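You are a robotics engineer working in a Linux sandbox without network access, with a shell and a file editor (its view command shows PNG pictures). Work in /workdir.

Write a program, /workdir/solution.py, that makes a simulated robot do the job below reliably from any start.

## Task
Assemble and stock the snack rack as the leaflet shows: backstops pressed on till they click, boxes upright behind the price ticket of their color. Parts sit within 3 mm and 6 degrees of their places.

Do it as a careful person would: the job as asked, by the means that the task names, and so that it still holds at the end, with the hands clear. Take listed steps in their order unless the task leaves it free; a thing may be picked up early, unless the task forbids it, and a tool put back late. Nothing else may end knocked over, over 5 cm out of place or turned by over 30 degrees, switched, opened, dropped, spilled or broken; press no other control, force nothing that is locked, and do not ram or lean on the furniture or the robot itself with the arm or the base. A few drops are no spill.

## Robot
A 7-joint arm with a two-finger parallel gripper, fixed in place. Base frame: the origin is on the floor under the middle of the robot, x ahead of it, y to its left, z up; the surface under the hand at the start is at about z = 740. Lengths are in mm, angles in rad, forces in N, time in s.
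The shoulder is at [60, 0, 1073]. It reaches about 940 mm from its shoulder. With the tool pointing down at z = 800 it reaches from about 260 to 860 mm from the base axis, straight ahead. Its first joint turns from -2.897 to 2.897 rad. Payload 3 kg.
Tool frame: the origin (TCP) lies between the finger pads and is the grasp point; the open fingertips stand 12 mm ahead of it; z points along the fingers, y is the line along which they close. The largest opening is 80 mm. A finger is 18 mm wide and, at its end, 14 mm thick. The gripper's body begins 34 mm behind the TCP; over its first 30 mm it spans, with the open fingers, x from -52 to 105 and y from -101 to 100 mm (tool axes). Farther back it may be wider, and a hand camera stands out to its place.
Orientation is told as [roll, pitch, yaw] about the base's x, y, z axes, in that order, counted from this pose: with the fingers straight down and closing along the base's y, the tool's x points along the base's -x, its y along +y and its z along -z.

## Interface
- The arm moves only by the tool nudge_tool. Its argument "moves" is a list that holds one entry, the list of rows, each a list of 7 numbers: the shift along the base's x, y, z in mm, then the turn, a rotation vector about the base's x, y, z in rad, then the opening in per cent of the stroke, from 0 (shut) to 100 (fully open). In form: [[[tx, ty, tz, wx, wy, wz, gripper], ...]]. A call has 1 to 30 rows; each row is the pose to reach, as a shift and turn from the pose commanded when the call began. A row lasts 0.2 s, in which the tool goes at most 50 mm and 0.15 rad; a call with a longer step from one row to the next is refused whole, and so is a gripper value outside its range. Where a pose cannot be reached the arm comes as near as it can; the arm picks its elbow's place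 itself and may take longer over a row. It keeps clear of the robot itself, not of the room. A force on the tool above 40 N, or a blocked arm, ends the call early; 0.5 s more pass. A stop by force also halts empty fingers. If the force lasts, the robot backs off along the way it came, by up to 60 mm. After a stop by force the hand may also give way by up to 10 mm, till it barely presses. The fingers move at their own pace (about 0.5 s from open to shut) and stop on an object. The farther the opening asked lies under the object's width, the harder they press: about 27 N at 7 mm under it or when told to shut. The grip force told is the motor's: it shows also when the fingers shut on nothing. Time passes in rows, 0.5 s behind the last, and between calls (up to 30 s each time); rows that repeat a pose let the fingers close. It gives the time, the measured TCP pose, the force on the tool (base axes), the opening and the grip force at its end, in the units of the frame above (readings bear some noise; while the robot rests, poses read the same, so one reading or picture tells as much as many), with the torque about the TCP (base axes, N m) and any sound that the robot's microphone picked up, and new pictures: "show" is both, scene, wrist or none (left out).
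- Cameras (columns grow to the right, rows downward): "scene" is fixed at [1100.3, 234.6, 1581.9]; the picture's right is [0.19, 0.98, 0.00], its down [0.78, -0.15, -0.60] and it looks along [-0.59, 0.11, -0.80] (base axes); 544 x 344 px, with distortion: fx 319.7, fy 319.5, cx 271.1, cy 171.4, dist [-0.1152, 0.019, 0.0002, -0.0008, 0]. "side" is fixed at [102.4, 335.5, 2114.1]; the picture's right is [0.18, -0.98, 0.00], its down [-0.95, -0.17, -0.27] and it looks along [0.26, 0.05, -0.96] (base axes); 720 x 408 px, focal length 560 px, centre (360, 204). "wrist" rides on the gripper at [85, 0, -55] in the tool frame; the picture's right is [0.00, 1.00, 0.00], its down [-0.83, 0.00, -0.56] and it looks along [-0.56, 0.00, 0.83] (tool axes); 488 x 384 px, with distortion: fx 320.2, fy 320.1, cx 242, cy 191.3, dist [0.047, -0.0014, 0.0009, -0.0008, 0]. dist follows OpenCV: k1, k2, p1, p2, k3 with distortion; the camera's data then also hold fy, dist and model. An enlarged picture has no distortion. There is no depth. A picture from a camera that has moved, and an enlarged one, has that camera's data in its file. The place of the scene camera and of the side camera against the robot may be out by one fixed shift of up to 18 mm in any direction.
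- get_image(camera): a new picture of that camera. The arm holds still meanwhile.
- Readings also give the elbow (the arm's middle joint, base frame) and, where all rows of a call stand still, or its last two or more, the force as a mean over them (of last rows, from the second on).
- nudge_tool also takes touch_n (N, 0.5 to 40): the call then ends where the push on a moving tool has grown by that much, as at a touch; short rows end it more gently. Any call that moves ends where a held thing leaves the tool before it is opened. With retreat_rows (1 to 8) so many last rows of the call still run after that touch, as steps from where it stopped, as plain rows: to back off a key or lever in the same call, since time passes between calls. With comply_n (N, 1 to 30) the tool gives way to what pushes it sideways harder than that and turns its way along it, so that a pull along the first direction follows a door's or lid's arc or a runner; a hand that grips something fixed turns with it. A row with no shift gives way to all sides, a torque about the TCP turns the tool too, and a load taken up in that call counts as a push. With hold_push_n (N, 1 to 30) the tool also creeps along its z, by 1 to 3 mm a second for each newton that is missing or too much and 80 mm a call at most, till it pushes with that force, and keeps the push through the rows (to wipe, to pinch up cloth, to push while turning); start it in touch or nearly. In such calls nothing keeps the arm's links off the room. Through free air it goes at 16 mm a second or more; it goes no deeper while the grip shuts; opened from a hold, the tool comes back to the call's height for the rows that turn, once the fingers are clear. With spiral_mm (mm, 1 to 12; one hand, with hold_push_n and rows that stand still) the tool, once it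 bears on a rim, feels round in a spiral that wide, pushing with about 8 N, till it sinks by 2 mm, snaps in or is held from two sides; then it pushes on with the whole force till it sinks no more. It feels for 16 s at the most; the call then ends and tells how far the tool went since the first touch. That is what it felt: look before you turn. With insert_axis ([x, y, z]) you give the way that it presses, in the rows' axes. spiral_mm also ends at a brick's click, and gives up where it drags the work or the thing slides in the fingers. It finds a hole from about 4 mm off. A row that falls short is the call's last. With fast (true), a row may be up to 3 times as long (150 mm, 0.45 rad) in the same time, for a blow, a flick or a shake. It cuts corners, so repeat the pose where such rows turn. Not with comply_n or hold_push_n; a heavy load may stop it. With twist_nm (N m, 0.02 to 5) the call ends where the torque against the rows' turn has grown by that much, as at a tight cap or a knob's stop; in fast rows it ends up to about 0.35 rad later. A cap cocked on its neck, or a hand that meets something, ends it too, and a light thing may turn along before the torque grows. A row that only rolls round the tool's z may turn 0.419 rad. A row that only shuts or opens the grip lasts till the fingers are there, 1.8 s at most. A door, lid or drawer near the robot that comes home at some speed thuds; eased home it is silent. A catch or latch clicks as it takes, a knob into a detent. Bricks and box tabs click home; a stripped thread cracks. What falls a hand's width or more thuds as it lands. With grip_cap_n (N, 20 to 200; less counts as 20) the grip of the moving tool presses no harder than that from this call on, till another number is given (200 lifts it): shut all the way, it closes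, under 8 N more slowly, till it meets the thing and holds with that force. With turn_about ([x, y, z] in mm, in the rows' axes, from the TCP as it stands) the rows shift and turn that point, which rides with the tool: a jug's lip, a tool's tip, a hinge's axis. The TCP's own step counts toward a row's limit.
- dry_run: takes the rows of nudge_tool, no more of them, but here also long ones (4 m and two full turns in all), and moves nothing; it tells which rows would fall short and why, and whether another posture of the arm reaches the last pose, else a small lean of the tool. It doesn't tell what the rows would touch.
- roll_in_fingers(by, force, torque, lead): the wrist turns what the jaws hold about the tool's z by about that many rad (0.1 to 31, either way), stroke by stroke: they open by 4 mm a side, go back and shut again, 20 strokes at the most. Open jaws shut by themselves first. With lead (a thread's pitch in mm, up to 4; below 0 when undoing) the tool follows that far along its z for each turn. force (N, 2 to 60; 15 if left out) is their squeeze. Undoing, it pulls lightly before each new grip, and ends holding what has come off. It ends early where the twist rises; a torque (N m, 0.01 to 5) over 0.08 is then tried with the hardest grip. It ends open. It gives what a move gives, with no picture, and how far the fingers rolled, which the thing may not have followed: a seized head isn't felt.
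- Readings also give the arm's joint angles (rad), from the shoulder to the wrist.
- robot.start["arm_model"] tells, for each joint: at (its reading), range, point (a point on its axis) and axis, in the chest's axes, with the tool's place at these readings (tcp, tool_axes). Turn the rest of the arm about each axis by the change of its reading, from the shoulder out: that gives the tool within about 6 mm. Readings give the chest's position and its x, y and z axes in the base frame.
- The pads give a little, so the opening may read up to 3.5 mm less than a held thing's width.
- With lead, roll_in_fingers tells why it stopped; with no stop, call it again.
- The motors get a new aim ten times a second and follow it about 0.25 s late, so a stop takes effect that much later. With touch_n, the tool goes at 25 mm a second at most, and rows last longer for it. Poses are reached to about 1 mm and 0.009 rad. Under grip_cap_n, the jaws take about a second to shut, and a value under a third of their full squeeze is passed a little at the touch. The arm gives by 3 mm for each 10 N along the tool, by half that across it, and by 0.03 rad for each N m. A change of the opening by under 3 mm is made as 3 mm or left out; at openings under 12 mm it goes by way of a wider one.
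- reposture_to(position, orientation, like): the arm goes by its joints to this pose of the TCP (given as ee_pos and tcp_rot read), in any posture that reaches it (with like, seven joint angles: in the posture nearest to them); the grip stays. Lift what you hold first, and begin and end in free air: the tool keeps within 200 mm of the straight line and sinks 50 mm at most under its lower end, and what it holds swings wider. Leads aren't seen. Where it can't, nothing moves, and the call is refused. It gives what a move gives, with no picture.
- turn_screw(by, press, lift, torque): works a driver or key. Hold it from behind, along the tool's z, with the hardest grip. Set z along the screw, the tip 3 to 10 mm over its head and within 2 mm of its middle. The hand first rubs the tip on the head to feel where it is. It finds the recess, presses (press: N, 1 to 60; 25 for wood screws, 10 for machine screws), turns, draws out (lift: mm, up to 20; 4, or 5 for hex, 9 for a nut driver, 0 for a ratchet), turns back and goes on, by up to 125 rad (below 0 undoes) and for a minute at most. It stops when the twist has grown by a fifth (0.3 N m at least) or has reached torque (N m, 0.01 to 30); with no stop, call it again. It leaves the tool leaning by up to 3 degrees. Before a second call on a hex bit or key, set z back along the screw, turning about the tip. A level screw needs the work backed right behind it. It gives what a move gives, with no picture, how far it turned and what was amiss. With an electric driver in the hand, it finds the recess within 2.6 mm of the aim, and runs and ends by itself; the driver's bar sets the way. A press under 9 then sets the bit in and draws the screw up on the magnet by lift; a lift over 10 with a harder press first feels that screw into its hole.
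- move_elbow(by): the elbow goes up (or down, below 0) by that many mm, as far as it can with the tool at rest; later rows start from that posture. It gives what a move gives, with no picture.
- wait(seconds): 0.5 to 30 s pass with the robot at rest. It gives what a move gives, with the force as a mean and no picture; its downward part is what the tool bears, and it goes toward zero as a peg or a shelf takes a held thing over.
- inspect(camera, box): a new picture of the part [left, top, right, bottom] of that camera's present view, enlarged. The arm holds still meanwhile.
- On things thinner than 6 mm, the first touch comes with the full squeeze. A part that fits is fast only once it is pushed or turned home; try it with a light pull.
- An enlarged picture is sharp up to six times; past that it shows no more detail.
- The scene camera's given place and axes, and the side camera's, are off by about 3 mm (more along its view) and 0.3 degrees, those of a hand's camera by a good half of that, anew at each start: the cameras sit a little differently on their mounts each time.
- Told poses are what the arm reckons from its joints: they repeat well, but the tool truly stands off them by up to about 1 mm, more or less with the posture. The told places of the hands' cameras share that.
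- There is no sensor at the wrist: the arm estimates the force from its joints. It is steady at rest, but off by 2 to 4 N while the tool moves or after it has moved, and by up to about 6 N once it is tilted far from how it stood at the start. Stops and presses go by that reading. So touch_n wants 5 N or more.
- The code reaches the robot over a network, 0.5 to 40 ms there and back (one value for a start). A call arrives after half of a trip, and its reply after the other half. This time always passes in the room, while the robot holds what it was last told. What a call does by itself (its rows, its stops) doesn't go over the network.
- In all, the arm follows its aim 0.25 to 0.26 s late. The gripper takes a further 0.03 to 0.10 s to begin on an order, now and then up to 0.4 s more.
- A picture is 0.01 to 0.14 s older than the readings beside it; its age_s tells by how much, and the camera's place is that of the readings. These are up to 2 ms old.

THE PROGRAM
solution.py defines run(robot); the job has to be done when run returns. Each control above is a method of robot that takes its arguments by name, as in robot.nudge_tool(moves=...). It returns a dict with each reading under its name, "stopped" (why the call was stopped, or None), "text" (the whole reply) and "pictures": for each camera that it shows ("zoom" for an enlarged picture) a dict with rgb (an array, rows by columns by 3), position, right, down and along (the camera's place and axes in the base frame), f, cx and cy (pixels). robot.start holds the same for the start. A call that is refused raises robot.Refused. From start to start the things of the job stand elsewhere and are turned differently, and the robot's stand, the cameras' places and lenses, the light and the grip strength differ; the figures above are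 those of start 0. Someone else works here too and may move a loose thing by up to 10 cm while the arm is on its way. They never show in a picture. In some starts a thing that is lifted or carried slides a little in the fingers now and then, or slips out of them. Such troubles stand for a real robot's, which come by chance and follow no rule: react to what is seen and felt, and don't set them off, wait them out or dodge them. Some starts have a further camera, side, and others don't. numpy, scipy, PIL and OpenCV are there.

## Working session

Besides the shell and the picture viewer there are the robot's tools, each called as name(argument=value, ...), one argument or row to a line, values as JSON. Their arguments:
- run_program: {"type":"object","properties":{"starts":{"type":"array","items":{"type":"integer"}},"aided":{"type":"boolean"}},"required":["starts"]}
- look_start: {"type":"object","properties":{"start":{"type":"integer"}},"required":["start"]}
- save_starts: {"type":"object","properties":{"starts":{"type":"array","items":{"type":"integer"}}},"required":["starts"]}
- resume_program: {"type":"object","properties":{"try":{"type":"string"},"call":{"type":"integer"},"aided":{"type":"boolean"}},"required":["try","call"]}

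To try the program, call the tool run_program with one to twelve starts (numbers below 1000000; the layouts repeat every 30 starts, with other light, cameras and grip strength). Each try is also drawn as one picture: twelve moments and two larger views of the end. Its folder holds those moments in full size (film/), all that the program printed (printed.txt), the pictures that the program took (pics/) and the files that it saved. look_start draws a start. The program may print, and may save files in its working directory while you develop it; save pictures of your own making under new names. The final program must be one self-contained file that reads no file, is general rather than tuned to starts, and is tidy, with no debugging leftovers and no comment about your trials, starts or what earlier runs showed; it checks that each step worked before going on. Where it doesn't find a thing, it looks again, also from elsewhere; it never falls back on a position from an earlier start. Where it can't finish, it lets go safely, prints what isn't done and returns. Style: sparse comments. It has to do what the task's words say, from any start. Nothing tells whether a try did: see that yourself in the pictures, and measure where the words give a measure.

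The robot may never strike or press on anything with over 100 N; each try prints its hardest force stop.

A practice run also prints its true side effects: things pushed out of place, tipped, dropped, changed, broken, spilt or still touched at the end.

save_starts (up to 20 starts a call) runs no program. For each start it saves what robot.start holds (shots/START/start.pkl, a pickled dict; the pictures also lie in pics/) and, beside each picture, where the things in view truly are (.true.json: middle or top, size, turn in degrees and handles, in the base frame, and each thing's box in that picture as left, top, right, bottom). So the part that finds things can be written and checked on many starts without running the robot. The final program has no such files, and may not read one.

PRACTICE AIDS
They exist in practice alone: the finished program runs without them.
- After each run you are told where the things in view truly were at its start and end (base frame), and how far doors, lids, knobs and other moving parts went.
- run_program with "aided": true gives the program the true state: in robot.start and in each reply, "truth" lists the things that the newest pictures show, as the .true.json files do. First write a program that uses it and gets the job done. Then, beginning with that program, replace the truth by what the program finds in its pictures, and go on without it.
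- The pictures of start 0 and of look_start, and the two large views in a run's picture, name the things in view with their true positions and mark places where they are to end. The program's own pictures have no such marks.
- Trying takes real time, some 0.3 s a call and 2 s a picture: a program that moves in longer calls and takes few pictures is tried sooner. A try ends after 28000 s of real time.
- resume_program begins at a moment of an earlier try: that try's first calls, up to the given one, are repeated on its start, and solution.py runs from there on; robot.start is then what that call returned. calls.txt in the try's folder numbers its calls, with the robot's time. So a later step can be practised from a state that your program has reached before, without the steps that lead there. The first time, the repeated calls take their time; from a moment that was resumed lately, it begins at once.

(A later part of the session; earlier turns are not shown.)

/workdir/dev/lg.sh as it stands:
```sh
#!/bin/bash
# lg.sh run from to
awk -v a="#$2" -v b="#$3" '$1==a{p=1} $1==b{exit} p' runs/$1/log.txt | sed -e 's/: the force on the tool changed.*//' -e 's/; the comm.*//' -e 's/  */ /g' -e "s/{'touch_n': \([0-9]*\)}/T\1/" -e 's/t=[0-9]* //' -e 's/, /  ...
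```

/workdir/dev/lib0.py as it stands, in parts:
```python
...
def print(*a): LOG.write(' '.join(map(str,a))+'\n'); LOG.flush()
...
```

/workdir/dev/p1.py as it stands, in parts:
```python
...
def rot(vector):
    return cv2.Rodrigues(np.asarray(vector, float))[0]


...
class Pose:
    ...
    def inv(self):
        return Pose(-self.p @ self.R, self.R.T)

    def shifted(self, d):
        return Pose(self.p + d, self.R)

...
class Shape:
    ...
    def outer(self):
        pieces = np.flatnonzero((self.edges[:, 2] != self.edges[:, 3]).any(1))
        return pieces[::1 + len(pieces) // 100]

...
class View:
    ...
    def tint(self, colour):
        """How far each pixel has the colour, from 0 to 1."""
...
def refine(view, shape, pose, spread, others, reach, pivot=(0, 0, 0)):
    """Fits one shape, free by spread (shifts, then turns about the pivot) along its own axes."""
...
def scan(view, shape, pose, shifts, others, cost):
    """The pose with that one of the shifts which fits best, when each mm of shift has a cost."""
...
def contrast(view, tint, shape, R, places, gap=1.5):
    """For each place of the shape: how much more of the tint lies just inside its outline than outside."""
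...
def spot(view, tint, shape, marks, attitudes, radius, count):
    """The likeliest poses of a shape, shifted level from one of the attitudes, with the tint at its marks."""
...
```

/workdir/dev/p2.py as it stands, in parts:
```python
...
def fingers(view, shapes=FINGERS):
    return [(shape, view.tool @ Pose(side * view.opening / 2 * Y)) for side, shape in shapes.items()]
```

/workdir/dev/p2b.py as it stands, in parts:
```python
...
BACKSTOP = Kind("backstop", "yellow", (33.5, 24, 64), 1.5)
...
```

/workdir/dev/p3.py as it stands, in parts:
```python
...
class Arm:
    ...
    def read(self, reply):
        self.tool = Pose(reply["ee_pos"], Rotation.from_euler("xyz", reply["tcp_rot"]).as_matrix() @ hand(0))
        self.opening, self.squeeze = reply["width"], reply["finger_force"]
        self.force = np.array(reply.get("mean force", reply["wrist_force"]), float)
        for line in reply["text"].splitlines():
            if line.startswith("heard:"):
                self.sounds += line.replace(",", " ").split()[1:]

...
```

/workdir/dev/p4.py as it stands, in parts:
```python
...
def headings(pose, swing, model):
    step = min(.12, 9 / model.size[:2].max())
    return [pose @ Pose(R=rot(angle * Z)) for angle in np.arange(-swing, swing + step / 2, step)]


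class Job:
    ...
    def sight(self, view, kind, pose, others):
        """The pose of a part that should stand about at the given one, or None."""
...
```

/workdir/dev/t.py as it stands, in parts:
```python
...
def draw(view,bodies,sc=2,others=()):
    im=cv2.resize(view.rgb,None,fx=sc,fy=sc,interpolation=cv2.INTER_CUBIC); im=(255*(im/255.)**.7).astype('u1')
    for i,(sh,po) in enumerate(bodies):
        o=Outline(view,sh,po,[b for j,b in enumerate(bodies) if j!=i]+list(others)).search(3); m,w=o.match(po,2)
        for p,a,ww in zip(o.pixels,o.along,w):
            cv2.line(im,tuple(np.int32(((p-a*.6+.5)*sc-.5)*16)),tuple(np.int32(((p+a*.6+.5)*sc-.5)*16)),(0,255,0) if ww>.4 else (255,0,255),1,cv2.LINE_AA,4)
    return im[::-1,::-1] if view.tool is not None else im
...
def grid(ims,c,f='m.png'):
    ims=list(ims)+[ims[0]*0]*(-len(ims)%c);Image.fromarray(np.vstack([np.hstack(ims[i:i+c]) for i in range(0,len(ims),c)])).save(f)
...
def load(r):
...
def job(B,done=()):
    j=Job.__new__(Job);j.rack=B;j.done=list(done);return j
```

```bash
cd /workdir; for r in runs/024_* runs/016_*; do echo -n "$r: "; grep 'short .* backstop' $r/log.txt | awk '{printf "%s ", $2}'; echo; done; bash dev/lg.sh 024_start108 62 82
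```

```text
runs/024_start100: 0.9 1.0 1.0 
runs/024_start101: 0.7 0.7 0.8 
runs/024_start102: 0.1 0.4 0.5 
runs/024_start103: 0.7 0.5 0.7 
runs/024_start104: 0.6 0.5 0.6 
runs/024_start105: 0.9 1.0 6.7 6.4 6.8 8.5 8.3 8.7 8.7 14.2 3.5 
runs/024_start106: 0.4 0.6 0.7 
runs/024_start107: 0.5 0.6 -0.0 
runs/024_start108: 5.0 4.8 4.9 4.8 9.2 4.7 9.1 8.9 10.5 10.5 10.5 8.3 8.7 9.9 10.5 -3.7 -5.7 10.1 10.4 10.1 10.1 9.9 1.3 
runs/024_start109: 0.9 0.8 0.8 
runs/016_start60: 1.0 1.3 1.2 
runs/016_start61: 1.3 0.8 0.8 
runs/016_start63: 1.5 1.3 1.5 
runs/016_start66: 1.0 0.8 0.7 
runs/016_start67: 1.5 0.8 0.8 
runs/016_start70: 1.4 1.0 0.2 1.2 
runs/016_start71: 0.0 0.9 0.9 1.5 
runs/016_start73: 1.3 0.9 1.1 
runs/016_start75: 1.3 4.4 1.0 
runs/016_start78: 0.7 0.6 1.1 
runs/016_start82: 0.9 1.0 1.0 
runs/016_start83: 1.2 1.2 1.0 
 #62 12 [ 6.5 -10.3 0. ] g0.0 [376.3 507.4 926.1] F [0.5 -0.9 0.2] w 0.0 31.1 
 #63 pic 20 wrist
 #64 12 [12.2 -1.3 0. ] g0.0 [388.4 506.4 926.4] F [1.0 1.2 -0.2] w 0.0 30.3 
 #65 pic 21 wrist
 fallen? 0.77 backstop [369.1 529.3 775.5] yaw -52.7 tilt 0.3
 #66 16 [-49.9 129.6 163.5] g0.0 [338.7 635.5 1090.0] F [0.7 -0.3 -1.1] w 0.0 31.2 
 #67 pic 22 wrist
 #68 10 [ -2.2 -123.9 -163.5] g0.0 [336.5 511.8 926.1] F [-1.3 0.5 -0.8] w 0.0 30.9 
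 #69 pic 23 wrist
 #70 12 [ 7. -10. 0.] g0.0 [343.6 502.0 926.4] F [-0.6 -0.6 0.5] w 0.0 30.6 
 #71 pic 24 wrist
 #72 12 [12.2 -0.8 0. ] g0.0 [355.7 501.1 926.5] F [0.3 -0.9 0.6] w 0.0 31.0 
 #73 pic 25 wrist
 fallen? 0.84 backstop [369.4 529.3 774.4] yaw -52.0 tilt 0.2
 #74 9 [-37.9 12.3 166.8] g0.0 [318.1 513.6 1093.5] F [0.6 -0.5 -0.4] w 0.0 31.2 
 #75 pic 26 wrist
 seen 0.57 backstop [369.1 529.5 776.5] yaw -52.9 tilt 0.3
 #76 14 [ -65.2 147.9 -246.9] g50.0 [253.0 661.3 846.2] F [-0.6 -0.7 -1.4] w 49.9 0.1 
 #77 pic 27 wrist
 sight 0.75 backstop [258.9 667.6 775.6] yaw -44.7 tilt 0.2
 #78 2 [ -0.3 -0.5 -16.9] g50.0 [252.8 661.1 829.1] F [-0.2 -1.2 1.6] w 49.9 0.1 
 #79 6 [ 0. 0. -29.] g50.0 T7 [251.8 661.0 800.5] F [0.9 0.2 0.9] w 49.9 0.1 
 #80 2 [0. 0. 0.] g0.0 [251.9 660.9 800.5] F [0.8 0.2 0.9] w 34.3 39.6 
 #81 4 [ 0. 0. 45.] g0.0 [252.5 660.6 845.5] F [0.3 -1.0 0.5] w 34.3 40.4 
```

```bash
cd /workdir; grep -v '^      #' runs/024_start108/log.txt | grep -v 'fallen?\|held 0\|track 0.[5-9]' | sed 's/  */ /g' | cut -c1-110 | sed -n 52,150p
```

```text
 sight 0.49 backstop [311.8 596. 776.6] yaw -66.5 tilt 0.6
 short 10.5 backstop [587.4 524.6 783.5] yaw -47.0 tilt 0.0
 short 10.5 backstop [587.4 524.6 783.5] yaw -47.0 tilt 0.0
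 short 10.5 backstop [587.4 524.6 783.5] yaw -47.0 tilt 0.0
 short 8.3 backstop [587.4 524.6 783.5] yaw -47.0 tilt 0.0
 short 8.7 backstop [587.3 524.6 783.5] yaw -47.0 tilt 0.0
 short 9.9 backstop [587.3 524.6 783.5] yaw -47.0 tilt 0.0
 short 10.5 backstop [587.3 524.6 783.5] yaw -47.0 tilt 0.0
 short -3.7 backstop [587.3 524.5 783.5] yaw -47.0 tilt 0.0
TROUBLE it does not click
AGAIN do it does not click
STEP backstop yellow (-80, 57)
 sight 0.00 backstop [584.7 530.1 783.3] yaw -46.7 tilt 0.1
 seen 0.72 backstop [278.2 499.4 776.3] yaw -44.9 tilt 0.8
 seen 0.73 mints [499.3 628.7 794.2] yaw -51.9 tilt 0.4
 seen 0.63 mints [326.3 720.3 794.3] yaw -50.9 tilt 0.3
 seen 0.76 raisins [436.3 579.7 794.7] yaw -52.1 tilt 0.6
 seen 0.65 raisins [444.1 699.3 794.2] yaw -52.0 tilt 0.3
 seen 0.75 almonds [381.9 650.1 794.7] yaw -51.9 tilt 0.6
 seen 0.69 almonds [388.8 769.3 794.2] yaw -51.3 tilt 0.4
 seen 0.59 backstop [369. 529.4 776.4] yaw -52.4 tilt 0.3
 sight 0.38 backstop [271.4 494.2 776.5] yaw -51.3 tilt 1.0
 seen 0.74 backstop [278. 499.2 776.3] yaw -44.9 tilt 0.9
 seen 0.73 mints [499. 629. 794.2] yaw -51.9 tilt 0.4
 seen 0.65 mints [325.9 720.3 794.2] yaw -50.8 tilt 0.3
 seen 0.75 raisins [436.3 579.6 794.6] yaw -51.9 tilt 0.6
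 seen 0.66 raisins [443.5 699.4 794.3] yaw -51.6 tilt 0.4
 seen 0.79 almonds [388.3 769.1 794.4] yaw -51.7 tilt 0.5
 seen 0.74 almonds [381.4 650.1 794.7] yaw -52.1 tilt 0.5
 seen 0.36 backstop [368.7 529.6 776.6] yaw -50.2 tilt 0.1
 sight 0.37 backstop [271.4 493.8 776.2] yaw -52.4 tilt 1.2
 seen 0.72 backstop [277.7 499.4 776.3] yaw -44.8 tilt 1.0
 seen 0.73 mints [498.8 628.9 794.2] yaw -51.9 tilt 0.4
 seen 0.64 mints [325.8 720.4 794.3] yaw -50.8 tilt 0.3
 seen 0.75 raisins [435.9 579.7 794.7] yaw -52.0 tilt 0.6
 seen 0.65 raisins [443.4 699.4 794.2] yaw -51.7 tilt 0.4
 seen 0.78 almonds [388.2 769.2 794.4] yaw -51.8 tilt 0.4
 seen 0.74 almonds [381.3 650.1 794.7] yaw -51.9 tilt 0.4
 seen 0.57 backstop [368.5 529.1 776.5] yaw -52.9 tilt 0.2
 sight 0.77 backstop [278. 497.9 774.3] yaw -53.8 tilt 0.5
 seen 0.70 backstop [278. 498.8 776.3] yaw -44.8 tilt 1.1
 seen 0.60 backstop [368.8 529.3 776.5] yaw -53.2 tilt 0.3
 sight 0.38 backstop [274.2 492.6 776.3] yaw -51.3 tilt 1.0
AGAIN do it could not be made out
STEP backstop yellow (-80, 57)
 seen 0.73 backstop [277.7 499.3 776.3] yaw -44.6 tilt 1.0
 seen 0.73 mints [498.8 629. 794.4] yaw -51.8 tilt 0.3
 seen 0.64 mints [325.7 720.5 794.4] yaw -50.6 tilt 0.3
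 seen 0.73 raisins [436.1 579.7 794.6] yaw -52.1 tilt 0.7
 seen 0.65 raisins [443.5 699.5 794.3] yaw -51.8 tilt 0.4
 seen 0.79 almonds [388.3 769.3 794.5] yaw -51.6 tilt 0.4
 seen 0.72 almonds [381.3 650.3 794.7] yaw -51.9 tilt 0.4
 seen 0.59 backstop [368.8 529. 776.4] yaw -52.0 tilt 0.3
 sight 0.39 backstop [270.3 495.7 776.7] yaw -36.4 tilt 1.0
 seen 0.70 backstop [277.7 499.2 776.3] yaw -44.9 tilt 1.0
 seen 0.37 backstop [368.7 528.8 776.5] yaw -52.5 tilt 0.1
 seen 0.74 mints [498.6 628.9 794.4] yaw -51.7 tilt 0.4
 seen 0.66 mints [325.6 720.3 794.2] yaw -50.7 tilt 0.3
 seen 0.75 raisins [435.8 579.8 794.6] yaw -52.1 tilt 0.8
 seen 0.65 raisins [443.2 699.5 794.3] yaw -51.6 tilt 0.4
 seen 0.79 almonds [388. 769.1 794.4] yaw -51.6 tilt 0.5
 seen 0.74 almonds [381.2 650. 794.7] yaw -52.0 tilt 0.4
 sight 0.43 backstop [271.6 492.9 776.3] yaw -36.5 tilt 1.2
 track 0.12 base [600.1 427.1 779.5] yaw -47.0 tilt 0.0
rack? 0.12858754031931602 [601.84 458.77 739.32]
rack? 0.38515854741873295 [625.09 477.1 739.56]
 short -5.7 backstop [615.7 574.8 783.2] yaw -48.8 tilt 0.0
TROUBLE it does not click
AGAIN do it does not click
STEP backstop yellow (0, 57)
 seen 0.57 backstop [368.8 529.4 776.5] yaw -52.2 tilt 0.3
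 at ledge 173 246 0.04
 sight 0.75 backstop [369.6 527.8 775.4] yaw -61.3 tilt 0.3
 seen 0.58 backstop [368.8 529.5 776.5] yaw -53.3 tilt 0.3
 at ledge 172 246 0.04
 sight 0.86 backstop [368.6 529.7 775.4] yaw -46.1 tilt 0.2
TROUBLE stopped in row 4: the held thing left the tool
AGAIN do stopped in row 4: the held thing left the tool
STEP backstop yellow (0, 57)
 seen 0.35 backstop [367.2 529.6 776.5] yaw -48.3 tilt 0.2
 sight 0.76 backstop [367.6 527.9 775.8] yaw -59.3 tilt 0.3
 seen 0.51 backstop [366.7 529.2 776.5] yaw -50.2 tilt 0.2
 sight 0.80 backstop [366.4 530. 775.6] yaw -43.0 tilt 0.2
TROUBLE stopped in row 4: the held thing left the tool
AGAIN do stopped in row 4: the held thing left the tool
STEP backstop yellow (0, 57)
 seen 0.50 backstop [365.3 528.9 776.5] yaw -43.0 tilt 0.1
 sight 0.78 backstop [366. 527.9 775.1] yaw -54.3 tilt 0.2
 seen 0.43 backstop [365. 528.9 776.5] yaw -44.5 tilt 0.1
 sight 0.71 backstop [365.3 527.4 775.8] yaw -53.1 tilt 0.3
 seen 0.45 backstop [364.8 529.5 776.5] yaw -45.5 tilt 0.0
 sight 0.77 backstop [364.4 528.9 776. ] yaw -38.1 tilt 0.2
 track 0.40 base [625.7 477.3 779.2] yaw -48.7 tilt 0.0
 track 0.32 base [625.7 477.3 779.2] yaw -48.7 tilt 0.0
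 short 10.1 backstop [668.6 514.9 783.2] yaw -48.7 tilt 0.0
 track 0.32 base [625.8 477.3 779.2] yaw -48.6 tilt 0.0
 short 10.4 backstop [668.6 515. 783.2] yaw -48.6 tilt 0.0
 track 0.32 base [625.9 477.4 779.2] yaw -48.6 tilt 0.0
 short 10.1 backstop [668.7 515.1 783.2] yaw -48.6 tilt 0.0
```

```bash
cd /workdir; cat dev/v.py; cat dev/t.py | head -60; bash dev/lg.sh 024_start108 82 104 | cut -c1-120
```

```text
# v.py RUN n1 n2 ... : pictures by call number (centre crop x2)
import sys;exec(open('dev/t.py').read())
L=pickle.load(open('runs/'+sys.argv[1]+'/log.pkl','rb'));ims=[]
for a in sys.argv[2:]:
    full=a.endswith('f');l=min(L,key=lambda l:abs(l['n']-int(a.strip('f'))));im=l['pic']['rgb'][::-1,::-1]
    im=im if full else cv2.resize(im[96:288,122:366],None,fx=2,fy=2,interpolation=cv2.INTER_CUBIC)
    ims.append((255*(im/255.)**.8).astype('u1'))
grid(ims,min(3,len(ims)))
import os,glob,pickle,time,sys
for f in ('p1','p2','p2b','p3'):
    if os.path.exists(f'dev/{f}.py'): exec(open(f'dev/{f}.py').read())
from PIL import Image
np.set_printoptions(suppress=True,precision=2,linewidth=190)
def draw(view,bodies,sc=2,others=()):
    im=cv2.resize(view.rgb,None,fx=sc,fy=sc,interpolation=cv2.INTER_CUBIC); im=(255*(im/255.)**.7).astype('u1')
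    for i,(sh,po) in enumerate(bodies):
        o=Outline(view,sh,po,[b for j,b in enumerate(bodies) if j!=i]+list(others)).search(3); m,w=o.match(po,2)
        for p,a,ww in zip(o.pixels,o.along,w):
            cv2.line(im,tuple(np.int32(((p-a*.6+.5)*sc-.5)*16)),tuple(np.int32(((p+a*.6+.5)*sc-.5)*16)),(0,255,0) if ww>.4 else (255,0,255),1,cv2.LINE_AA,4)
    return im[::-1,::-1] if view.tool is not None else im
def views(run,mount=None):
    L=pickle.load(open(run+'/log.pkl','rb'));V=[]
    for l in L:
        v=View(l['pic'],Pose(l['p'],l['R']),l['w']);v.camera=v.tool@(mount or MOUNT);v.truth=l['truth'];v.tag=l.get('tag');V.append(v)
    return V
def tpose(t,foot=False): return Pose([*t['centre'][:2],t['foot_top_z'][0] if foot else t['centre'][2]],rot(np.radians(t['yaw'])*Z))
def named(T,n): return [t for t in T if n in t['name']]
def grid(ims,c,f='m.png'):
    ims=list(ims)+[ims[0]*0]*(-len(ims)%c);Image.fromarray(np.vstack([np.hstack(ims[i:i+c]) for i in range(0,len(ims),c)])).save(f)
def calib(V,B,pads=True):
    def s0(x):
        for v in V: v.camera=v.tool@MOUNT.nudged(x[:6])
        return [(v,*f,[]) for v in V for f in fingers(v,PADS)]
    sp=[2.5]*3+[.005]*3
    x,q0=adjust(s0,sp,20)
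    def s1(x): return (s0(x) if pads else s0(x)[:0])+[(v,RACK,B.nudged(x[6:]),fingers(v)) for v in V]
    x,q=adjust(s1,sp+[3,3,3,1e-6,1e-6,.02],6,np.r_[x,np.zeros(6)]);s1(x)
    return MOUNT.nudged(x[:6]),B.nudged(x[6:]),x,q
KINDS={'lane divider':DIVIDER,'front fence':FENCE,'backstop':BACKSTOP,'box of raisins':BOXES['red'],'box of mints':BOXES['green'],'box of almonds':BOXES['blue'],**{c+' price ticket':TICKETS[c] for c in LANES}}
RACK=Base.shape
def load(r):
    c=pickle.load(open(r+'/cal.pkl','rb'));V=views(r,Pose(*c[:2]));n=0;st=''
    for v in V: v.tags=[]
    for l in open(r+'/log.txt'):
        if l.startswith('STEP'): st=l[5:].strip()
        elif ' pic ' in l: n=int(l.split()[2])-1;V[n].step=st
        elif '#' not in l: V[n].tags.append(l.strip())
    for v in V: v.tag=' | '.join(v.tags)
    return V,Pose(*c[2:])
def kindof(v):
    a=v.step.split(); return [k for k in KINDS.values() if [k.name,k.colour]==a[:2]][0]
def nearest(v,k):
    n=[n for n in KINDS if KINDS[n] is k][0];return min([tpose(t,1) for t in named(v.truth,n)],key=lambda t:norm(t(k.top)-v.tool.p))
exec(open('dev/p4.py').read());OUT=[]
def log(*a): pass
def chk(tag,k,p): OUT.append(tag)
def job(B,done=()):
    j=Job.__new__(Job);j.rack=B;j.done=list(done);return j
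 #82 pic 28 wrist
 held 0.58 slid 0.0 backstop [259.7 667.5 820.6] yaw -45.0 tilt 0.1
 #83 14 [ 328.4 -142.8 84.3] g0.0 [580.7 517.8 929.5] F [0.4 -1.2 -0.1] w 34.3 40.0 
 #84 pic 29 wrist
 held 0.65 slid 0.1 backstop [588.3 524.6 904.5] yaw -47.3 tilt 0.1
 track 0.82 base [600.4 427.3 779.5] yaw -47.1 tilt 0.0
 #85 5 [ -0.5 -0.3 -91.3] g0.0 [580.1 518.1 838.6] F [0.0 -1.2 0.4] w 34.3 40.3 
 #86 pic 30 wrist
 held 0.73 slid 0.7 backstop [587.9 525. 812.9] yaw -47.4 tilt 0.1
 track 0.77 base [600.4 427.3 779.5] yaw -47.1 tilt 0.0
 #87 1 [ -0.3 -0.1 -11.3] g0.0 [580.1 517.8 827.2] F [-0.3 -1.8 2.4] w 34.3 39.8 
 #88 3 [ 0. 0. -14.] g0.0 T7 [579.7 517.6 814.6] F [-1.1 -0.3 3.0] w 34.3 39.4 
 #89 7 [ 0. 0. -8.] g0.0 T7 [579.7 517.8 814.2] F [0.2 1.1 0.2] w 34.3 40.1 ['stopped in row 4
 short 5.0 backstop [587.6 524.7 783.5] yaw -47.1 tilt 0.0
 #90 3 [ 0. 0. 25.] g0.0 [579.8 517.7 838.7] F [-0.1 1.5 0.6] w 34.3 40.3 
 #91 pic 31 wrist
 held 0.71 slid 0.1 backstop [587.8 524.6 813. ] yaw -47.1 tilt 0.2
 track 0.75 base [600.4 427.2 779.5] yaw -47.0 tilt 0.0
 #92 1 [ -0.1 -0.1 -11.9] g0.0 [579.8 517.8 826.8] F [-0.2 0.7 1.0] w 34.3 39.4 
 #93 3 [ 0. 0. -14.] g0.0 T7 [579.2 518.1 814.2] F [-2.2 -1.0 2.7] w 34.3 39.9 
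 #94 7 [ 0. 0. -8.] g0.0 T7 [579.2 517.9 814.1] F [-1.0 -0.9 0.8] w 34.3 40.0 ['stopped in row 5
 short 4.8 backstop [587.6 524.6 783.5] yaw -47.0 tilt 0.0
 #95 3 [ 0. 0. 25.2] g0.0 [579.6 517.6 839.1] F [1.1 0.6 -0.5] w 34.3 39.9 
 #96 pic 32 wrist
 held 0.69 slid -0.0 backstop [587.4 524.6 813.4] yaw -47.0 tilt 0.1
 track 0.74 base [600.4 427.2 779.5] yaw -47.0 tilt 0.0
 #97 1 [ 1.1 1. -12. ] g0.0 [581.2 519.0 827.9] F [0.4 0.5 1.9] w 34.3 40.5 
 #98 3 [ 0. 0. -14.] g0.0 T7 [580.8 518.4 815.2] F [-1.3 -2.0 4.3] w 34.3 39.6 
 #99 7 [ 0. 0. -8.] g0.0 T7 [580.2 518.6 814.2] F [-0.4 -0.7 0.1] w 34.3 40.5 ['stopped in row 4
 short 4.9 backstop [587.6 524.6 783.5] yaw -47.0 tilt 0.0
 #100 3 [-1.1 -1. 25.1] g0.0 [579.9 517.3 839.6] F [0.4 -0.6 -2.1] w 34.3 39.9 
 #101 pic 33 wrist
 held 0.65 slid -0.1 backstop [587.6 524.2 814. ] yaw -47.0 tilt 0.1
 track 0.74 base [600.3 427.2 779.5] yaw -47.0 tilt 0.0
 #102 1 [ -1. -1. -12.1] g0.0 [578.4 516.4 826.6] F [0.7 1.4 0.4] w 34.3 40.5 
 #103 3 [ 0. 0. -14.] g0.0 T7 [579.1 517.6 814.4] F [1.8 -0.2 3.5] w 34.3 39.8 
```

```bash
cd /workdir; cat dev/p1.py
```

```text
"""Assembles and stocks the snack rack, guided by edge models fitted to the hand camera's pictures."""
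import functools
import itertools

import cv2
import numpy as np
from scipy.spatial.transform import Rotation

X, Y, Z = np.eye(3)
LEVEL = X + Y


# ---------------------------------------------------------------- geometry

def rot(vector):
    return cv2.Rodrigues(np.asarray(vector, float))[0]


def rotvec(matrix):
    return Rotation.from_matrix(matrix).as_rotvec()


def norm(v):
    return np.linalg.norm(v, axis=-1)


def unit(v):
    return v / np.maximum(norm(v), 1e-9)[..., None]


def wrap(angle):
    return (angle + np.pi) % (2 * np.pi) - np.pi


class Pose:
    def __init__(self, p=(0, 0, 0), R=np.eye(3)):
        self.p, self.R = np.array(p, float), R

    def __call__(self, points):
        return np.asarray(points, float) @ self.R.T + self.p

    def __matmul__(self, other):
        return Pose(self(other.p), self.R @ other.R)

    def inv(self):
        return Pose(-self.p @ self.R, self.R.T)

    def shifted(self, d):
        return Pose(self.p + d, self.R)

    def nudged(self, step):
        """Shifted and turned about its own origin, along the outer axes."""
        return Pose(self.p + step[:3], rot(step[3:]) @ self.R)

    @property
    def yaw(self):
        return np.arctan2(self.R[1, 0], self.R[0, 0])


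SIGNS = np.array(list(itertools.product((-1, 1), repeat=3)), float)


def corners(middle, size):
    return np.array(middle, float) + SIGNS * size / 2


class Shape:
    """Six-sided solids that hide things, and short pieces of edge to look for."""

    def __init__(self, piece=6, colour=None, creases=True):
        self.piece, self.colour, self.creases = piece, colour, creases
        self.solids = np.zeros((0, 6, 4))
        self.corners = np.zeros((0, 3))
        # Per piece: middle, half length, both faces' normals, way to its brighter side.
        self.edges = np.zeros((0, 5, 3))
        self.radii = np.zeros(0)

    @property
    def outer(self):
        pieces = np.flatnonzero((self.edges[:, 2] != self.edges[:, 3]).any(1))
        return pieces[::1 + len(pieces) // 100]

    def line(self, a, b, n1, n2, bright=(0, 0, 0), radius=0):
        a, b = np.array(a, float), np.array(b, float)
        n = max(1, round(norm(b - a) / self.piece))
        rows = [(a + (b - a) * (i + .5) / n, (b - a) * .42 / n, n1, n2, bright) for i in range(n)]
        self.edges = np.concatenate([self.edges, rows])
        self.radii = np.concatenate([self.radii, [radius] * n])
        return self

    def solid(self, points, radius=0, edges=lambda a, b: True):
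        planes = {}
        for axis, side in itertools.product(range(3), (-1, 1)):
            face = points[SIGNS[:, axis] == side]
            n = unit(np.cross(face[3] - face[0], face[2] - face[1]))
            n *= np.sign(n @ (face.mean(0) - points.mean(0)))
            planes[axis, side] = np.append(n, n @ face.mean(0) - radius)
        self.solids = np.concatenate([self.solids, [list(planes.values())]])
        self.corners = np.concatenate([self.corners, points])
        for i, j in itertools.combinations(range(8), 2):
            shared = np.flatnonzero(SIGNS[i] == SIGNS[j])
            if len(shared) == 2 and edges and edges(points[i], points[j]):
                n1, n2 = (planes[axis, SIGNS[i, axis]][:3] for axis in shared)
                self.line(points[i] - radius * SIGNS[i], points[j] - radius * SIGNS[j], n1, n2, radius=radius)
        return self

    def slot(self, x, y, floor, top, width, depth, rim):
        """A slot's housing; its rim is brighter than what lies on either side of it."""
        self.solid(corners((x, y, (floor + top) / 2), (width, depth, top - floor)), edges=None)
        for out, along in ((X, Y), (-X, Y), (Y, X), (-Y, X)):
            for inset, bright in ((0, -out), (rim, out)):
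                half = np.array([width / 2 - inset, depth / 2 - inset, 0])
                middle = np.array([x, y, top]) + out * half
                self.line(middle - along * half, middle + along * half, Z, Z, bright)
        return self


# ---------------------------------------------------------------- fitting models to pictures

# Middle hue, its width and the least saturation.
HUES = {"red": (358, 13, .4), "green": (125, 50, .25), "blue": (234, 20, .38), "yellow": (48, 12, .66)}


class View:
    def __init__(self, picture, tool=None, opening=0.0):
        self.rgb = picture["rgb"]
        self.tool, self.opening = tool, opening
        axes = np.array([picture[k] for k in ("right", "down", "along")]).T
        self.told = Pose(picture["position"], rot(rotvec(axes)))
        self.camera = self.told
        self.focal = np.array([picture["f"], picture.get("fy", picture["f"])])
        self.centre = np.array([picture["cx"], picture["cy"]]) - .5
        self.dist = np.array(picture.get("dist", np.zeros(5)), float)
        self.size = np.array(self.rgb.shape[1::-1])
        self.tint = functools.cache(self.tint)
        self.tone = cv2.GaussianBlur(np.log(self.rgb.astype(np.float32) + 25), (0, 0), .7)

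    def tint(self, colour):
        """How far each pixel has the colour, from 0 to 1."""
        smooth = cv2.GaussianBlur(self.rgb.astype(np.float32) / 255, (0, 0), .7)
        hue, saturation, value = cv2.split(cv2.cvtColor(smooth, cv2.COLOR_RGB2HSV))
        value = value / np.median(value)
        if colour in HUES:
            middle, width, least = HUES[colour]
            terms = (width - abs((hue - middle + 180) % 360 - 180)) / 4, (saturation - least) / .12
        elif colour == "white":
            terms = (.35 - saturation) / .2, (value * (1 - saturation) - 1.05) / 1.1
        elif colour == "black":
            terms = (.5 - value) / .3, 1
        else:
            terms = (.26 - saturation) / .15, (1.15 - value) / .2
        return np.clip(np.minimum(*terms) + .5, 0, 1)

    def project(self, points):
        local = (points - self.camera.p) @ self.camera.R
        depth = np.maximum(local[..., 2], 1)
        x, y = np.clip(local[..., 0] / depth, -1.5, 1.5), np.clip(local[..., 1] / depth, -1.5, 1.5)
        k1, k2, p1, p2, k3 = self.dist
        r = x * x + y * y
        gain = 1 + r * (k1 + r * (k2 + r * k3))
        bent = (x * gain + 2 * p1 * x * y + p2 * (r + 2 * x * x), y * gain + p1 * (r + 2 * y * y) + 2 * p2 * x * y)
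        return np.stack(bent, -1) * self.focal + self.centre

    def on_level(self, pixels, z):
        flat = ((np.reshape(pixels, (-1, 1, 2)) - self.centre) / self.focal).astype(float)
        flat = cv2.undistortPoints(flat, np.eye(3), self.dist)[:, 0]
        rays = np.column_stack([flat, np.ones(len(flat))]) @ self.camera.R.T
        return self.camera.p + rays * ((z - self.camera.p[2]) / np.minimum(rays[:, 2:], -1e-3))

    def inside(self, pixels, margin=3):
        return ((pixels > margin) & (pixels < self.size - 1 - margin)).all(-1)

    def share(self, colour, points, others):
        """How much of the colour those of the points show that are in view."""
        pixels = self.project(points)
        seen = self.inside(pixels) & ~self.hidden(points, others)
        return sample(self.tint(colour), pixels) @ seen / max(seen.sum(), 1)

    def lettering(self, points, others):
        """How much the brightness changes from one point of a row to the next."""
        pixels = self.project(points)
        seen = self.inside(pixels) & ~self.hidden(points, others)
        pairs = seen[1:] & seen[:-1]
        return norm(np.diff(sample(self.rgb, pixels) * 1., axis=0)) @ pairs / max(pairs.sum(), 1)

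    def without(self, tint, bodies):
        """The tint, blanked where those of the bodies show that have a colour of their own."""
        tint = tint.copy()
        for shape, pose in bodies:
            for points in pose(shape.corners).reshape(-1, 8, 3) if shape.colour else []:
                cv2.fillConvexPoly(tint, cv2.convexHull(np.int32(self.project(points).round())), 0)
        return tint

    def hidden(self, points, bodies):
        """Which points lie behind any of the bodies, given as (shape, pose)."""
        result = np.zeros(len(points), bool)
        for shape, pose in bodies:
            local, eye = pose.inv()(points), pose.inv()(self.camera.p)
            normals = shape.solids[..., :3]
            room = shape.solids[..., 3:] - normals @ local.T
            pace = normals @ unit(eye - local).T
            reach = room / np.where(abs(pace) < 1e-9, 1e-9, pace)
            enter = np.where(pace <= -1e-9, reach, .8).max(1, initial=.8)
            leave = np.where(pace > -1e-9, reach, np.inf).min(1)
            result |= ((enter < leave - .1) & (enter < norm(eye - local))).any(0)
        return result


def sample(image, pixels):
    grid = pixels.reshape(len(pixels), -1, 2).astype(np.float32)
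    values = cv2.remap(image, grid, None, cv2.INTER_LINEAR, borderMode=cv2.BORDER_REPLICATE)
    return values.reshape(pixels.shape[:-1] + image.shape[2:])


class Outline:
    """The pieces of a shape's edges that a view shows, and the picture's edges beside them."""

    def __init__(self, view, shape, pose, others=()):
        middle, half, n1, n2, bright = shape.edges.transpose(1, 0, 2)
        to_eye = unit(pose.inv()(view.camera.p) - middle)
        front1, front2 = (to_eye * n1).sum(1) > 0, (to_eye * n2).sum(1) > 0
        out = unit(np.cross(half, to_eye))
        out *= np.sign((out * (n1 + n2)).sum(1))[:, None]
        middle = middle + out * shape.radii[:, None]
        pixels = view.project(pose(middle))
        along = view.project(pose(middle + half)) - pixels
        keep = np.where(shape.creases & (shape.radii < .8), front1 | front2, front1 ^ front2) & (norm(along) > .7)
        keep[keep] = ~view.hidden(pose(middle[keep]), [(shape, pose)])
        keep &= view.inside(pixels)
        keep[keep] = ~view.hidden(pose(middle[keep]), others)
        self.view, self.colour = view, shape.colour
        self.points, self.pixels, self.along = middle[keep], pixels[keep], along[keep]
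        self.across = unit(self.along)[:, ::-1] * (1, -1)
        self.polarity, self.outward = (
            np.sign(np.round(((view.project(pose(self.points + way[keep])) - self.pixels) * self.across).sum(1), 3))
            for way in (bright, out * (front1 ^ front2)[:, None]))

    def search(self, reach):
        """Keeps the four strongest steps of colour within reach (px) of each piece."""
        steps = np.arange(-reach - 1, reach + 1.1, .5)
        if not len(self.points):
            self.offsets = self.strength = np.zeros((0, 4))
            return self
        grid = (self.pixels[:, None, None] + steps[:, None, None] * self.across[:, None, None]
                + np.linspace(-1, 1, 9)[:, None] * self.along[:, None, None])
        profile = sample(self.view.tone, grid).mean(2)
        slope = profile[:, 2:] - profile[:, :-2]
        signed = np.maximum(slope.mean(2) * self.polarity[:, None], 0)
        slope = np.where(self.polarity[:, None] == 0, np.sqrt((slope ** 2).mean(2)), signed)
        left, mid, right = slope[:, :-2], slope[:, 1:-1], slope[:, 2:]
        peaks = np.where((mid >= left) & (mid > right) & (mid > .012), mid, 0)
        places = steps[2:-2] + .25 * (left - right) / np.minimum(left + right - 2 * mid, -1e-9)
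        merits = peaks
        if self.colour:
            tint = sample(self.view.tint(self.colour), grid).mean(2)
            tint = np.pad(tint, ((0, 0), (1, 1)), "edge")
            merits = peaks * (1 + 10 * np.maximum((tint[:, :-6] - tint[:, 6:]) * self.outward[:, None], 0))
        best = np.argsort(-merits, 1)[:, :4]
        peaks, merits, places = (np.take_along_axis(a, best, 1) for a in (peaks, merits, places))
        self.offsets = np.where(peaks > 0, places, 99)
        self.strength = np.minimum(peaks / .04, 1) * np.sqrt(merits / np.maximum(merits[:, :1], 1e-9))
        return self

    def shift(self, pose):
        return ((self.view.project(pose(self.points)) - self.pixels) * self.across).sum(1)

    def match(self, pose, slack):
        """Each piece's miss (px) of its likeliest edge, and the weight of that."""
        misses = self.shift(pose)[:, None] - self.offsets
        weights = self.strength / (1 + (misses / slack) ** 2) ** 2
        best = weights.argmax(1)[:, None]
        return np.take_along_axis(misses, best, 1)[:, 0], np.take_along_axis(weights, best, 1)[:, 0]


def adjust(sights, spread, reach, start=None):
    """Finds the numbers x, expected within their spread of 0, that lay the models' edges on the pictures'.

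    sights(x) lists (view, shape, pose, bodies in the way). Gives x and how well each sight agrees.
    """
    spread = np.array(spread, float)
    x = np.zeros(len(spread)) if start is None else start / spread
    while True:
        outlines = [Outline(*sight).search(reach) for sight in sights(x * spread)]

        def shifts(at):
            return np.concatenate([o.shift(s[2]) for o, s in zip(outlines, sights(at * spread))])

        def matches(slack):
            return [o.match(s[2], slack) for o, s in zip(outlines, sights(x * spread))]

        here = shifts(x)
        slopes = np.array([(shifts(x + .01 * e) - here) / .01 for e in np.eye(len(x))])
        for slack in np.geomspace(reach * .8, reach * .35, 6):
            miss, weight = (np.concatenate(m) for m in zip(*matches(slack)))
            weighted = slopes * weight / slack ** 2
            x = x - np.linalg.solve(weighted @ slopes.T + np.eye(len(x)), weighted @ miss + x)
        if reach <= 3:
            return x * spread, [w.sum() / (len(w) + 3) for _, w in matches(2)]
        reach = max(3, reach // 2)


def refine(view, shape, pose, spread, others, reach, pivot=(0, 0, 0)):
    """Fits one shape, free by spread (shifts, then turns about the pivot) along its own axes."""
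    def placed(x):
        return pose @ Pose(pivot).nudged(x) @ Pose(pivot).inv()

    x, (agreement,) = adjust(lambda x: [(view, shape, placed(x), others)], spread, reach)
    return placed(x), agreement


def scan(view, shape, pose, shifts, others, cost):
    """The pose with that one of the shifts which fits best, when each mm of shift has a cost."""
    def merit(shift):
        guess = pose.shifted(shift)
        return (Outline(view, shape, guess, others).search(4).match(guess, 3)[1] - .45).sum() - cost * norm(shift)

    return pose.shifted(max(shifts, key=merit))


def contrast(view, tint, shape, R, places, gap=1.5):
    """For each place of the shape: how much more of the tint lies just inside its outline than outside."""
    middle, _, n1, n2, _ = (shape.edges[shape.outer] @ R.T).transpose(1, 0, 2)
    points = np.reshape(places, (-1, 1, 3)) + middle
    to_eye = view.camera.p - points
    rim = ((to_eye * n1).sum(2) > 0) ^ ((to_eye * n2).sum(2) > 0)
    inner, outer = view.project(points - (n1 + n2) * 1.2), view.project(points + (n1 + n2) * (gap + 1))
    rim &= view.inside(outer)
    return ((sample(tint, inner) - sample(tint, outer)) * rim).sum(1) / (rim.sum(1) + .04 * len(middle))


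def spot(view, tint, shape, marks, attitudes, radius, count):
    """The likeliest poses of a shape, shifted level from one of the attitudes, with the tint at its marks."""
    near = attitudes[0].p
    step = max(2, 2.5 * norm(near - view.camera.p) / view.focal[0]) + norm(marks[0] - marks[-1]) / 150
    blur = .45 * step * view.focal[0] / norm(near - view.camera.p)
    wide, tint = cv2.dilate(tint, np.ones((5, 5))), cv2.GaussianBlur(tint, (0, 0), blur)
    pixels = np.argwhere(wide[::2, ::2] > .5)[:, ::-1] * 2.
    found = []
    for attitude in attitudes if len(pixels) else []:
        anchor = attitude(marks[0])
        places = view.on_level(pixels, anchor[2]) - anchor + attitude.p
        places = places[norm((places - near)[:, :2]) < radius]
        places = places[np.unique(np.round(places / step) @ (1, 1e4, 0), return_index=True)[1]][:30000]
        if len(places):
            places = places[sample(wide, view.project(places[:, None] + marks @ attitude.R.T)).min(1) > .4]
        if len(places):
            scores = contrast(view, tint, shape, attitude.R, places, step)
            found += [(scores[i], Pose(places[i], attitude.R)) for i in np.argsort(-scores)[:40]]
    best = []
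    for _, pose in sorted(found, key=lambda f: -f[0]):
        if len(best) < count and all(norm(pose(marks) - other(marks)).max() > 4 * step for other in best):
            best.append(pose)
    return best


def find(view, model, attitudes, radius, others, count=1):
    """Separate sightings of a model as (score, pose), the best first."""
    tint, found = view.tint(model.colour), []
    for pose in spot(view, tint, model.patch, model.marks, attitudes, radius, 2 * count + 3):
        pose, _ = refine(view, model.standing, pose, (4, 4, .5, .01, .01, .08), others, 6)
        places = pose(np.outer(np.arange(-30, 31), model.length))
        pose = Pose(places[contrast(view, tint, model.patch, pose.R, places).argmax()], pose.R)
        pose, agreement = refine(view, model.standing, pose, (3, 3, 1, .01, .01, .03), others, 6)
        found.append((agreement * np.sqrt(max(contrast(view, tint, model.patch, pose.R, pose.p)[0], 0)), pose))
    separate = []
    for score, pose in sorted(found, key=lambda f: -f[0]):
        if all(norm(pose.p - other.p) > max(25, .45 * model.size.max()) for _, other in separate):
            separate.append((score, pose))
    return separate[:count]


def locate(views, kind, attitudes, before, others):
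    """The likeliest (score, pose) of a part that may lie at any tilt, from several views and its axes before."""
    tints = [view.tint(kind.colour) for view in views]
    hiders = [fingers(view) + others for view in views]
    middle, found = Pose(kind.height / 2 * Z), []

    def outlined(R, places):
        return np.mean([contrast(view, tint, kind.shape, R, places) for view, tint in zip(views, tints)], 0)

    def lettered(pose):
        return sum(view.lettering(pose(kind.print), hider + [(kind.shape, pose)]) for view, hider in zip(views, hiders))

    for view, tint in zip(views, tints):
        for pose in spot(view, view.without(tint, others), kind.shape, kind.core, attitudes, 70, 8):
            places = pose.p + np.outer(np.arange(-24, 90, 2), unit(view.camera.p - pose(middle.p)))
            scores = outlined(pose.R, places)
            found.append((scores.max(), Pose(places[scores.argmax()], pose.R)))
    guesses, found = [pose @ middle for _, pose in sorted(found, key=lambda f: -f[0])[:6]], []
    for guess, slide in itertools.product(guesses, (0, -.2, .2)):
        def placed(x):
            return guess @ Pose(slide * kind.height * Z).nudged(x) @ middle.inv()

        x, agreements = adjust(lambda x: [(view, kind.shape, placed(x), hider) for view, hider in zip(views, hiders)],
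                               (4, 4, 4, .1, .1, .1), 10)
        pose = placed(x)
        found.append((np.mean(agreements) * min(1, .2 + 2 * outlined(pose.R, pose.p)[0]), pose))
    score, pose = max(found, key=lambda f: f[0])
    # Only its print tells which end of a plain block is the top.
    halves = [0 * Z] if kind.name == "backstop" else [0 * Z, X, Y, Z]
    pose = max((pose @ middle @ Pose(R=rot(np.pi * axis)) @ middle.inv() for axis in halves),
               key=lambda pose: np.trace(before.T @ pose.R) + (kind.name != "divider") * lettered(pose))
    return score * (kind.name != "fence" or lettered(pose) > 70), pose


def brink(view, frame):
    """The sharpest step from floor to wood along a frame's y: its strength, and the frame moved onto it."""
    ys, found = np.arange(-120, 120, .5), []
    for turn in np.arange(-.5, .5, .008):
        turned = frame @ Pose(R=rot(turn * Z))
        pixels = view.project(turned(ys[:, None, None] * Y + np.linspace(-110, 110, 23)[:, None] * X))
        warmth = sample(view.tone, pixels) @ (1.3, 0, -1)
        steps = np.median(warmth[6:] - warmth[:-6], 1)
        found.append((steps.max(), turned @ Pose(ys[3 + steps.argmax()] * Y)))
    return max(found, key=lambda f: f[0])
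```

```bash
cd /workdir; python3 dev/v.py 024_start108 77f 82f 86f 77 82 86
```

```text
(no output)
```

View /workdir/m.png

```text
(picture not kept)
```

```bash
cd /workdir; cat > dev/t7.py <<'E'
exec(open('dev/t.py').read())
V,B=load('runs/024_start108')
j=job(B)
v=V[26];k=BACKSTOP
p0=Pose((260,667.2,744.5),rot(np.radians(-53)*Z))
s=j.sight(v,k,p0,fingers(v));print(OUT,s.p,np.degrees(s.yaw))
ims=[]
def crop(im): return im[200:560,330:690]
ims.append(crop(draw(v,[(k.shape,s)])))
for a in (-60,-53,-46):
    g=Pose(p0.p,rot(np.radians(a)*Z))
    for sp in (.04,.3):
        f,ag=refine(v,k.shape,g,(3,3,.8,.01,.01,sp),fingers(v),8)
        print(a,sp,f.p,np.degrees(f.yaw).round(1),round(ag,2),contrast(v,v.tint('yellow'),k.patch,f.R,f.p))
    if a!=-60: ims.append(crop(draw(v,[(k.shape,f)])))
grid(ims,3)
E
python3 dev/t7.py
```

```text
['sight 0.77'] [258.94 667.69 743.78] -45.2469462410691
-60 0.04 [261.05 666.1  744.24] -61.3 0.69 [0.69]
-60 0.3 [260.37 667.39 743.99] -51.9 0.85 [0.8]
-53 0.04 [260.42 667.38 743.94] -52.1 0.84 [0.79]
-53 0.3 [260.34 667.43 743.98] -51.6 0.83 [0.8]
-46 0.04 [259.78 667.85 744.41] -47.1 0.75 [0.72]
-46 0.3 [260.32 667.44 743.99] -51.5 0.83 [0.8]
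```

View /workdir/m.png

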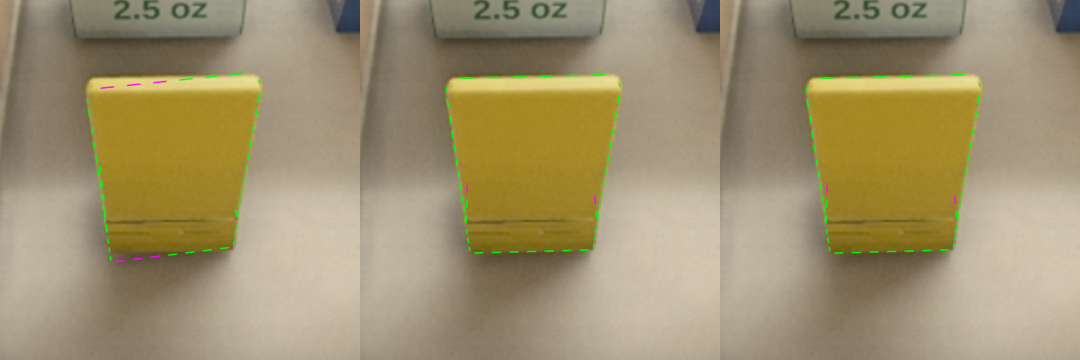

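```bash
cd /workdir; cat > dev/t7.py <<'E'
exec(open('dev/t.py').read())
V,B=load('runs/024_start108')
view=V[26];kind=BACKSTOP;others=fingers(view)
pose=Pose((260,667.2,744.5),rot(np.radians(-53)*Z))
tint=view.tint(kind.colour)
length, across = pose.R @ kind.length, pose.R @ kind.across
reach = 12 + round(.12 * kind.size @ kind.length)
guesses = spot(view, tint, kind.patch, kind.marks, headings(pose, .12, kind), reach, 2)
guesses.append(scan(view, kind.standing, pose, np.outer(np.arange(-7, 7.1, .5), across), others, .2))
def P(t,g): print(t,pose.inv()(g.p),np.degrees(g.yaw).round(1))
for guess in guesses:
    P('g',guess)
    guess, _ = refine(view, kind.standing, guess, (3, 3, .8, .01, .01, .04), others, 8);P(' r',guess)
    guess = guess.shifted(length * ((pose.p - guess.p) @ length))
    guess = scan(view, kind.standing, guess, np.outer(np.arange(-reach, reach + 1), length), others, .05);P(' s',guess)
    spread = np.array([2, 2, .8, .01, .01, .03]) + np.append(0 * Z, kind.plate * .03 * kind.length)
    guess, agreement = refine(view, kind.standing, guess, spread, others, 6, kind.top);P(' r %.2f'%agreement,guess)
E
python3 dev/t7.py; for k in backstop raisins mints almonds price divider fence; do echo -n "$k sight: "; cat runs/015_*/log.txt runs/016_*/log.txt | grep "sight 0.[5-9].* $k err\|sight 1.* $k err" | sed 's/.*yaw //' | awk '{a=$1<0?-$1:$1; if(a>90)a=180-a; if(a<0)a=-a; n++; s+=a*a; if(a>2)b++; if(a>m)m=a} END{print n, sqrt(s/n), b+0, m}'; echo -n "$k held: "; cat runs/015_*/log.txt runs/016_*/log.txt | grep "held .* $k err" | sed 's/.*yaw //' | awk '{a=$1<0?-$1:$1; if(a>90)a=180-a; if(a<0)a=-a; n++; s+=a*a; if(a>2)b++; if(a>m)m=a} END{print n, sqrt(s/n), b+0, m}'; done; cat dev/st.py
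```

```text
g [ 0.74 -0.78  0.  ] -53.0
 r [ 0.11  0.43 -0.55] -52.1
 s [ 0.    0.43 -0.55] -52.1
 r 0.86 [ 0.14  0.56 -0.79] -52.0
g [-0.52 -8.77  0.  ] -46.1
 r [-0.68 -2.66 -0.45] -46.1
 s [-1.   -2.66 -0.45] -46.1
 r 0.73 [-0.93 -0.48 -0.71] -45.2
g [0. 0. 0.] -53.0
 r [ 0.11  0.44 -0.56] -52.1
 s [ 0.    0.44 -0.56] -52.1
 r 0.86 [ 0.14  0.56 -0.79] -52.0
backstop sight: 162 2.68743 13 11.1
backstop held: 230 2.35175 18 10.1
raisins sight: 142 0.324254 0 0.8
raisins held: 144 0.340955 0 0.9
mints sight: 142 0.338597 0 1.0
mints held: 138 0.39028 0 1.1
almonds sight: 153 0.334996 0 1.1
almonds held: 163 0.335981 0 0.9
price sight: 131 0.397799 0 1.7
price held: 207 0.440904 0 1.3
divider sight: 96 0.385276 0 0.9
divider held: 144 0.320048 0 0.9
fence sight: 52 0.382049 0 0.9
fence held: 70 0.331231 0 0.7
import sys,re,numpy as np,collections
np.set_printoptions(suppress=True,precision=1,linewidth=200)
S=collections.defaultdict(list)
for r in sys.argv[1:]:
    base=np.zeros(3)
    for l in open(r+'/log.txt'):
        if l.startswith('STEP'): st=l.split()[1];ph='pre'
        m=re.match(r'\s+(\w+) (-?[\d.]+) .*err \[(.*)\] yaw (\S+) tilt (\S+)/',l)
        if m:
            if m[1]=='short': ph='post'
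            S[st,m[1]+(ph if m[1] in('sight','track') else '')].append([float(m[2]),*map(float,m[3].split()),float(m[4]),float(m[5])])
for k,a in S.items():
    if k[1]=='seen': continue
    a=np.array(a);print('%-9s%-10s%3d q %.2f %.2f %.2f'%(*k,len(a),a[:,0].min(),np.median(a[:,0]),a[:,0].max()),'med',np.median(a[:,1:],0),'lo',a[:,1:5].min(0),'hi',a[:,1:].max(0))
```

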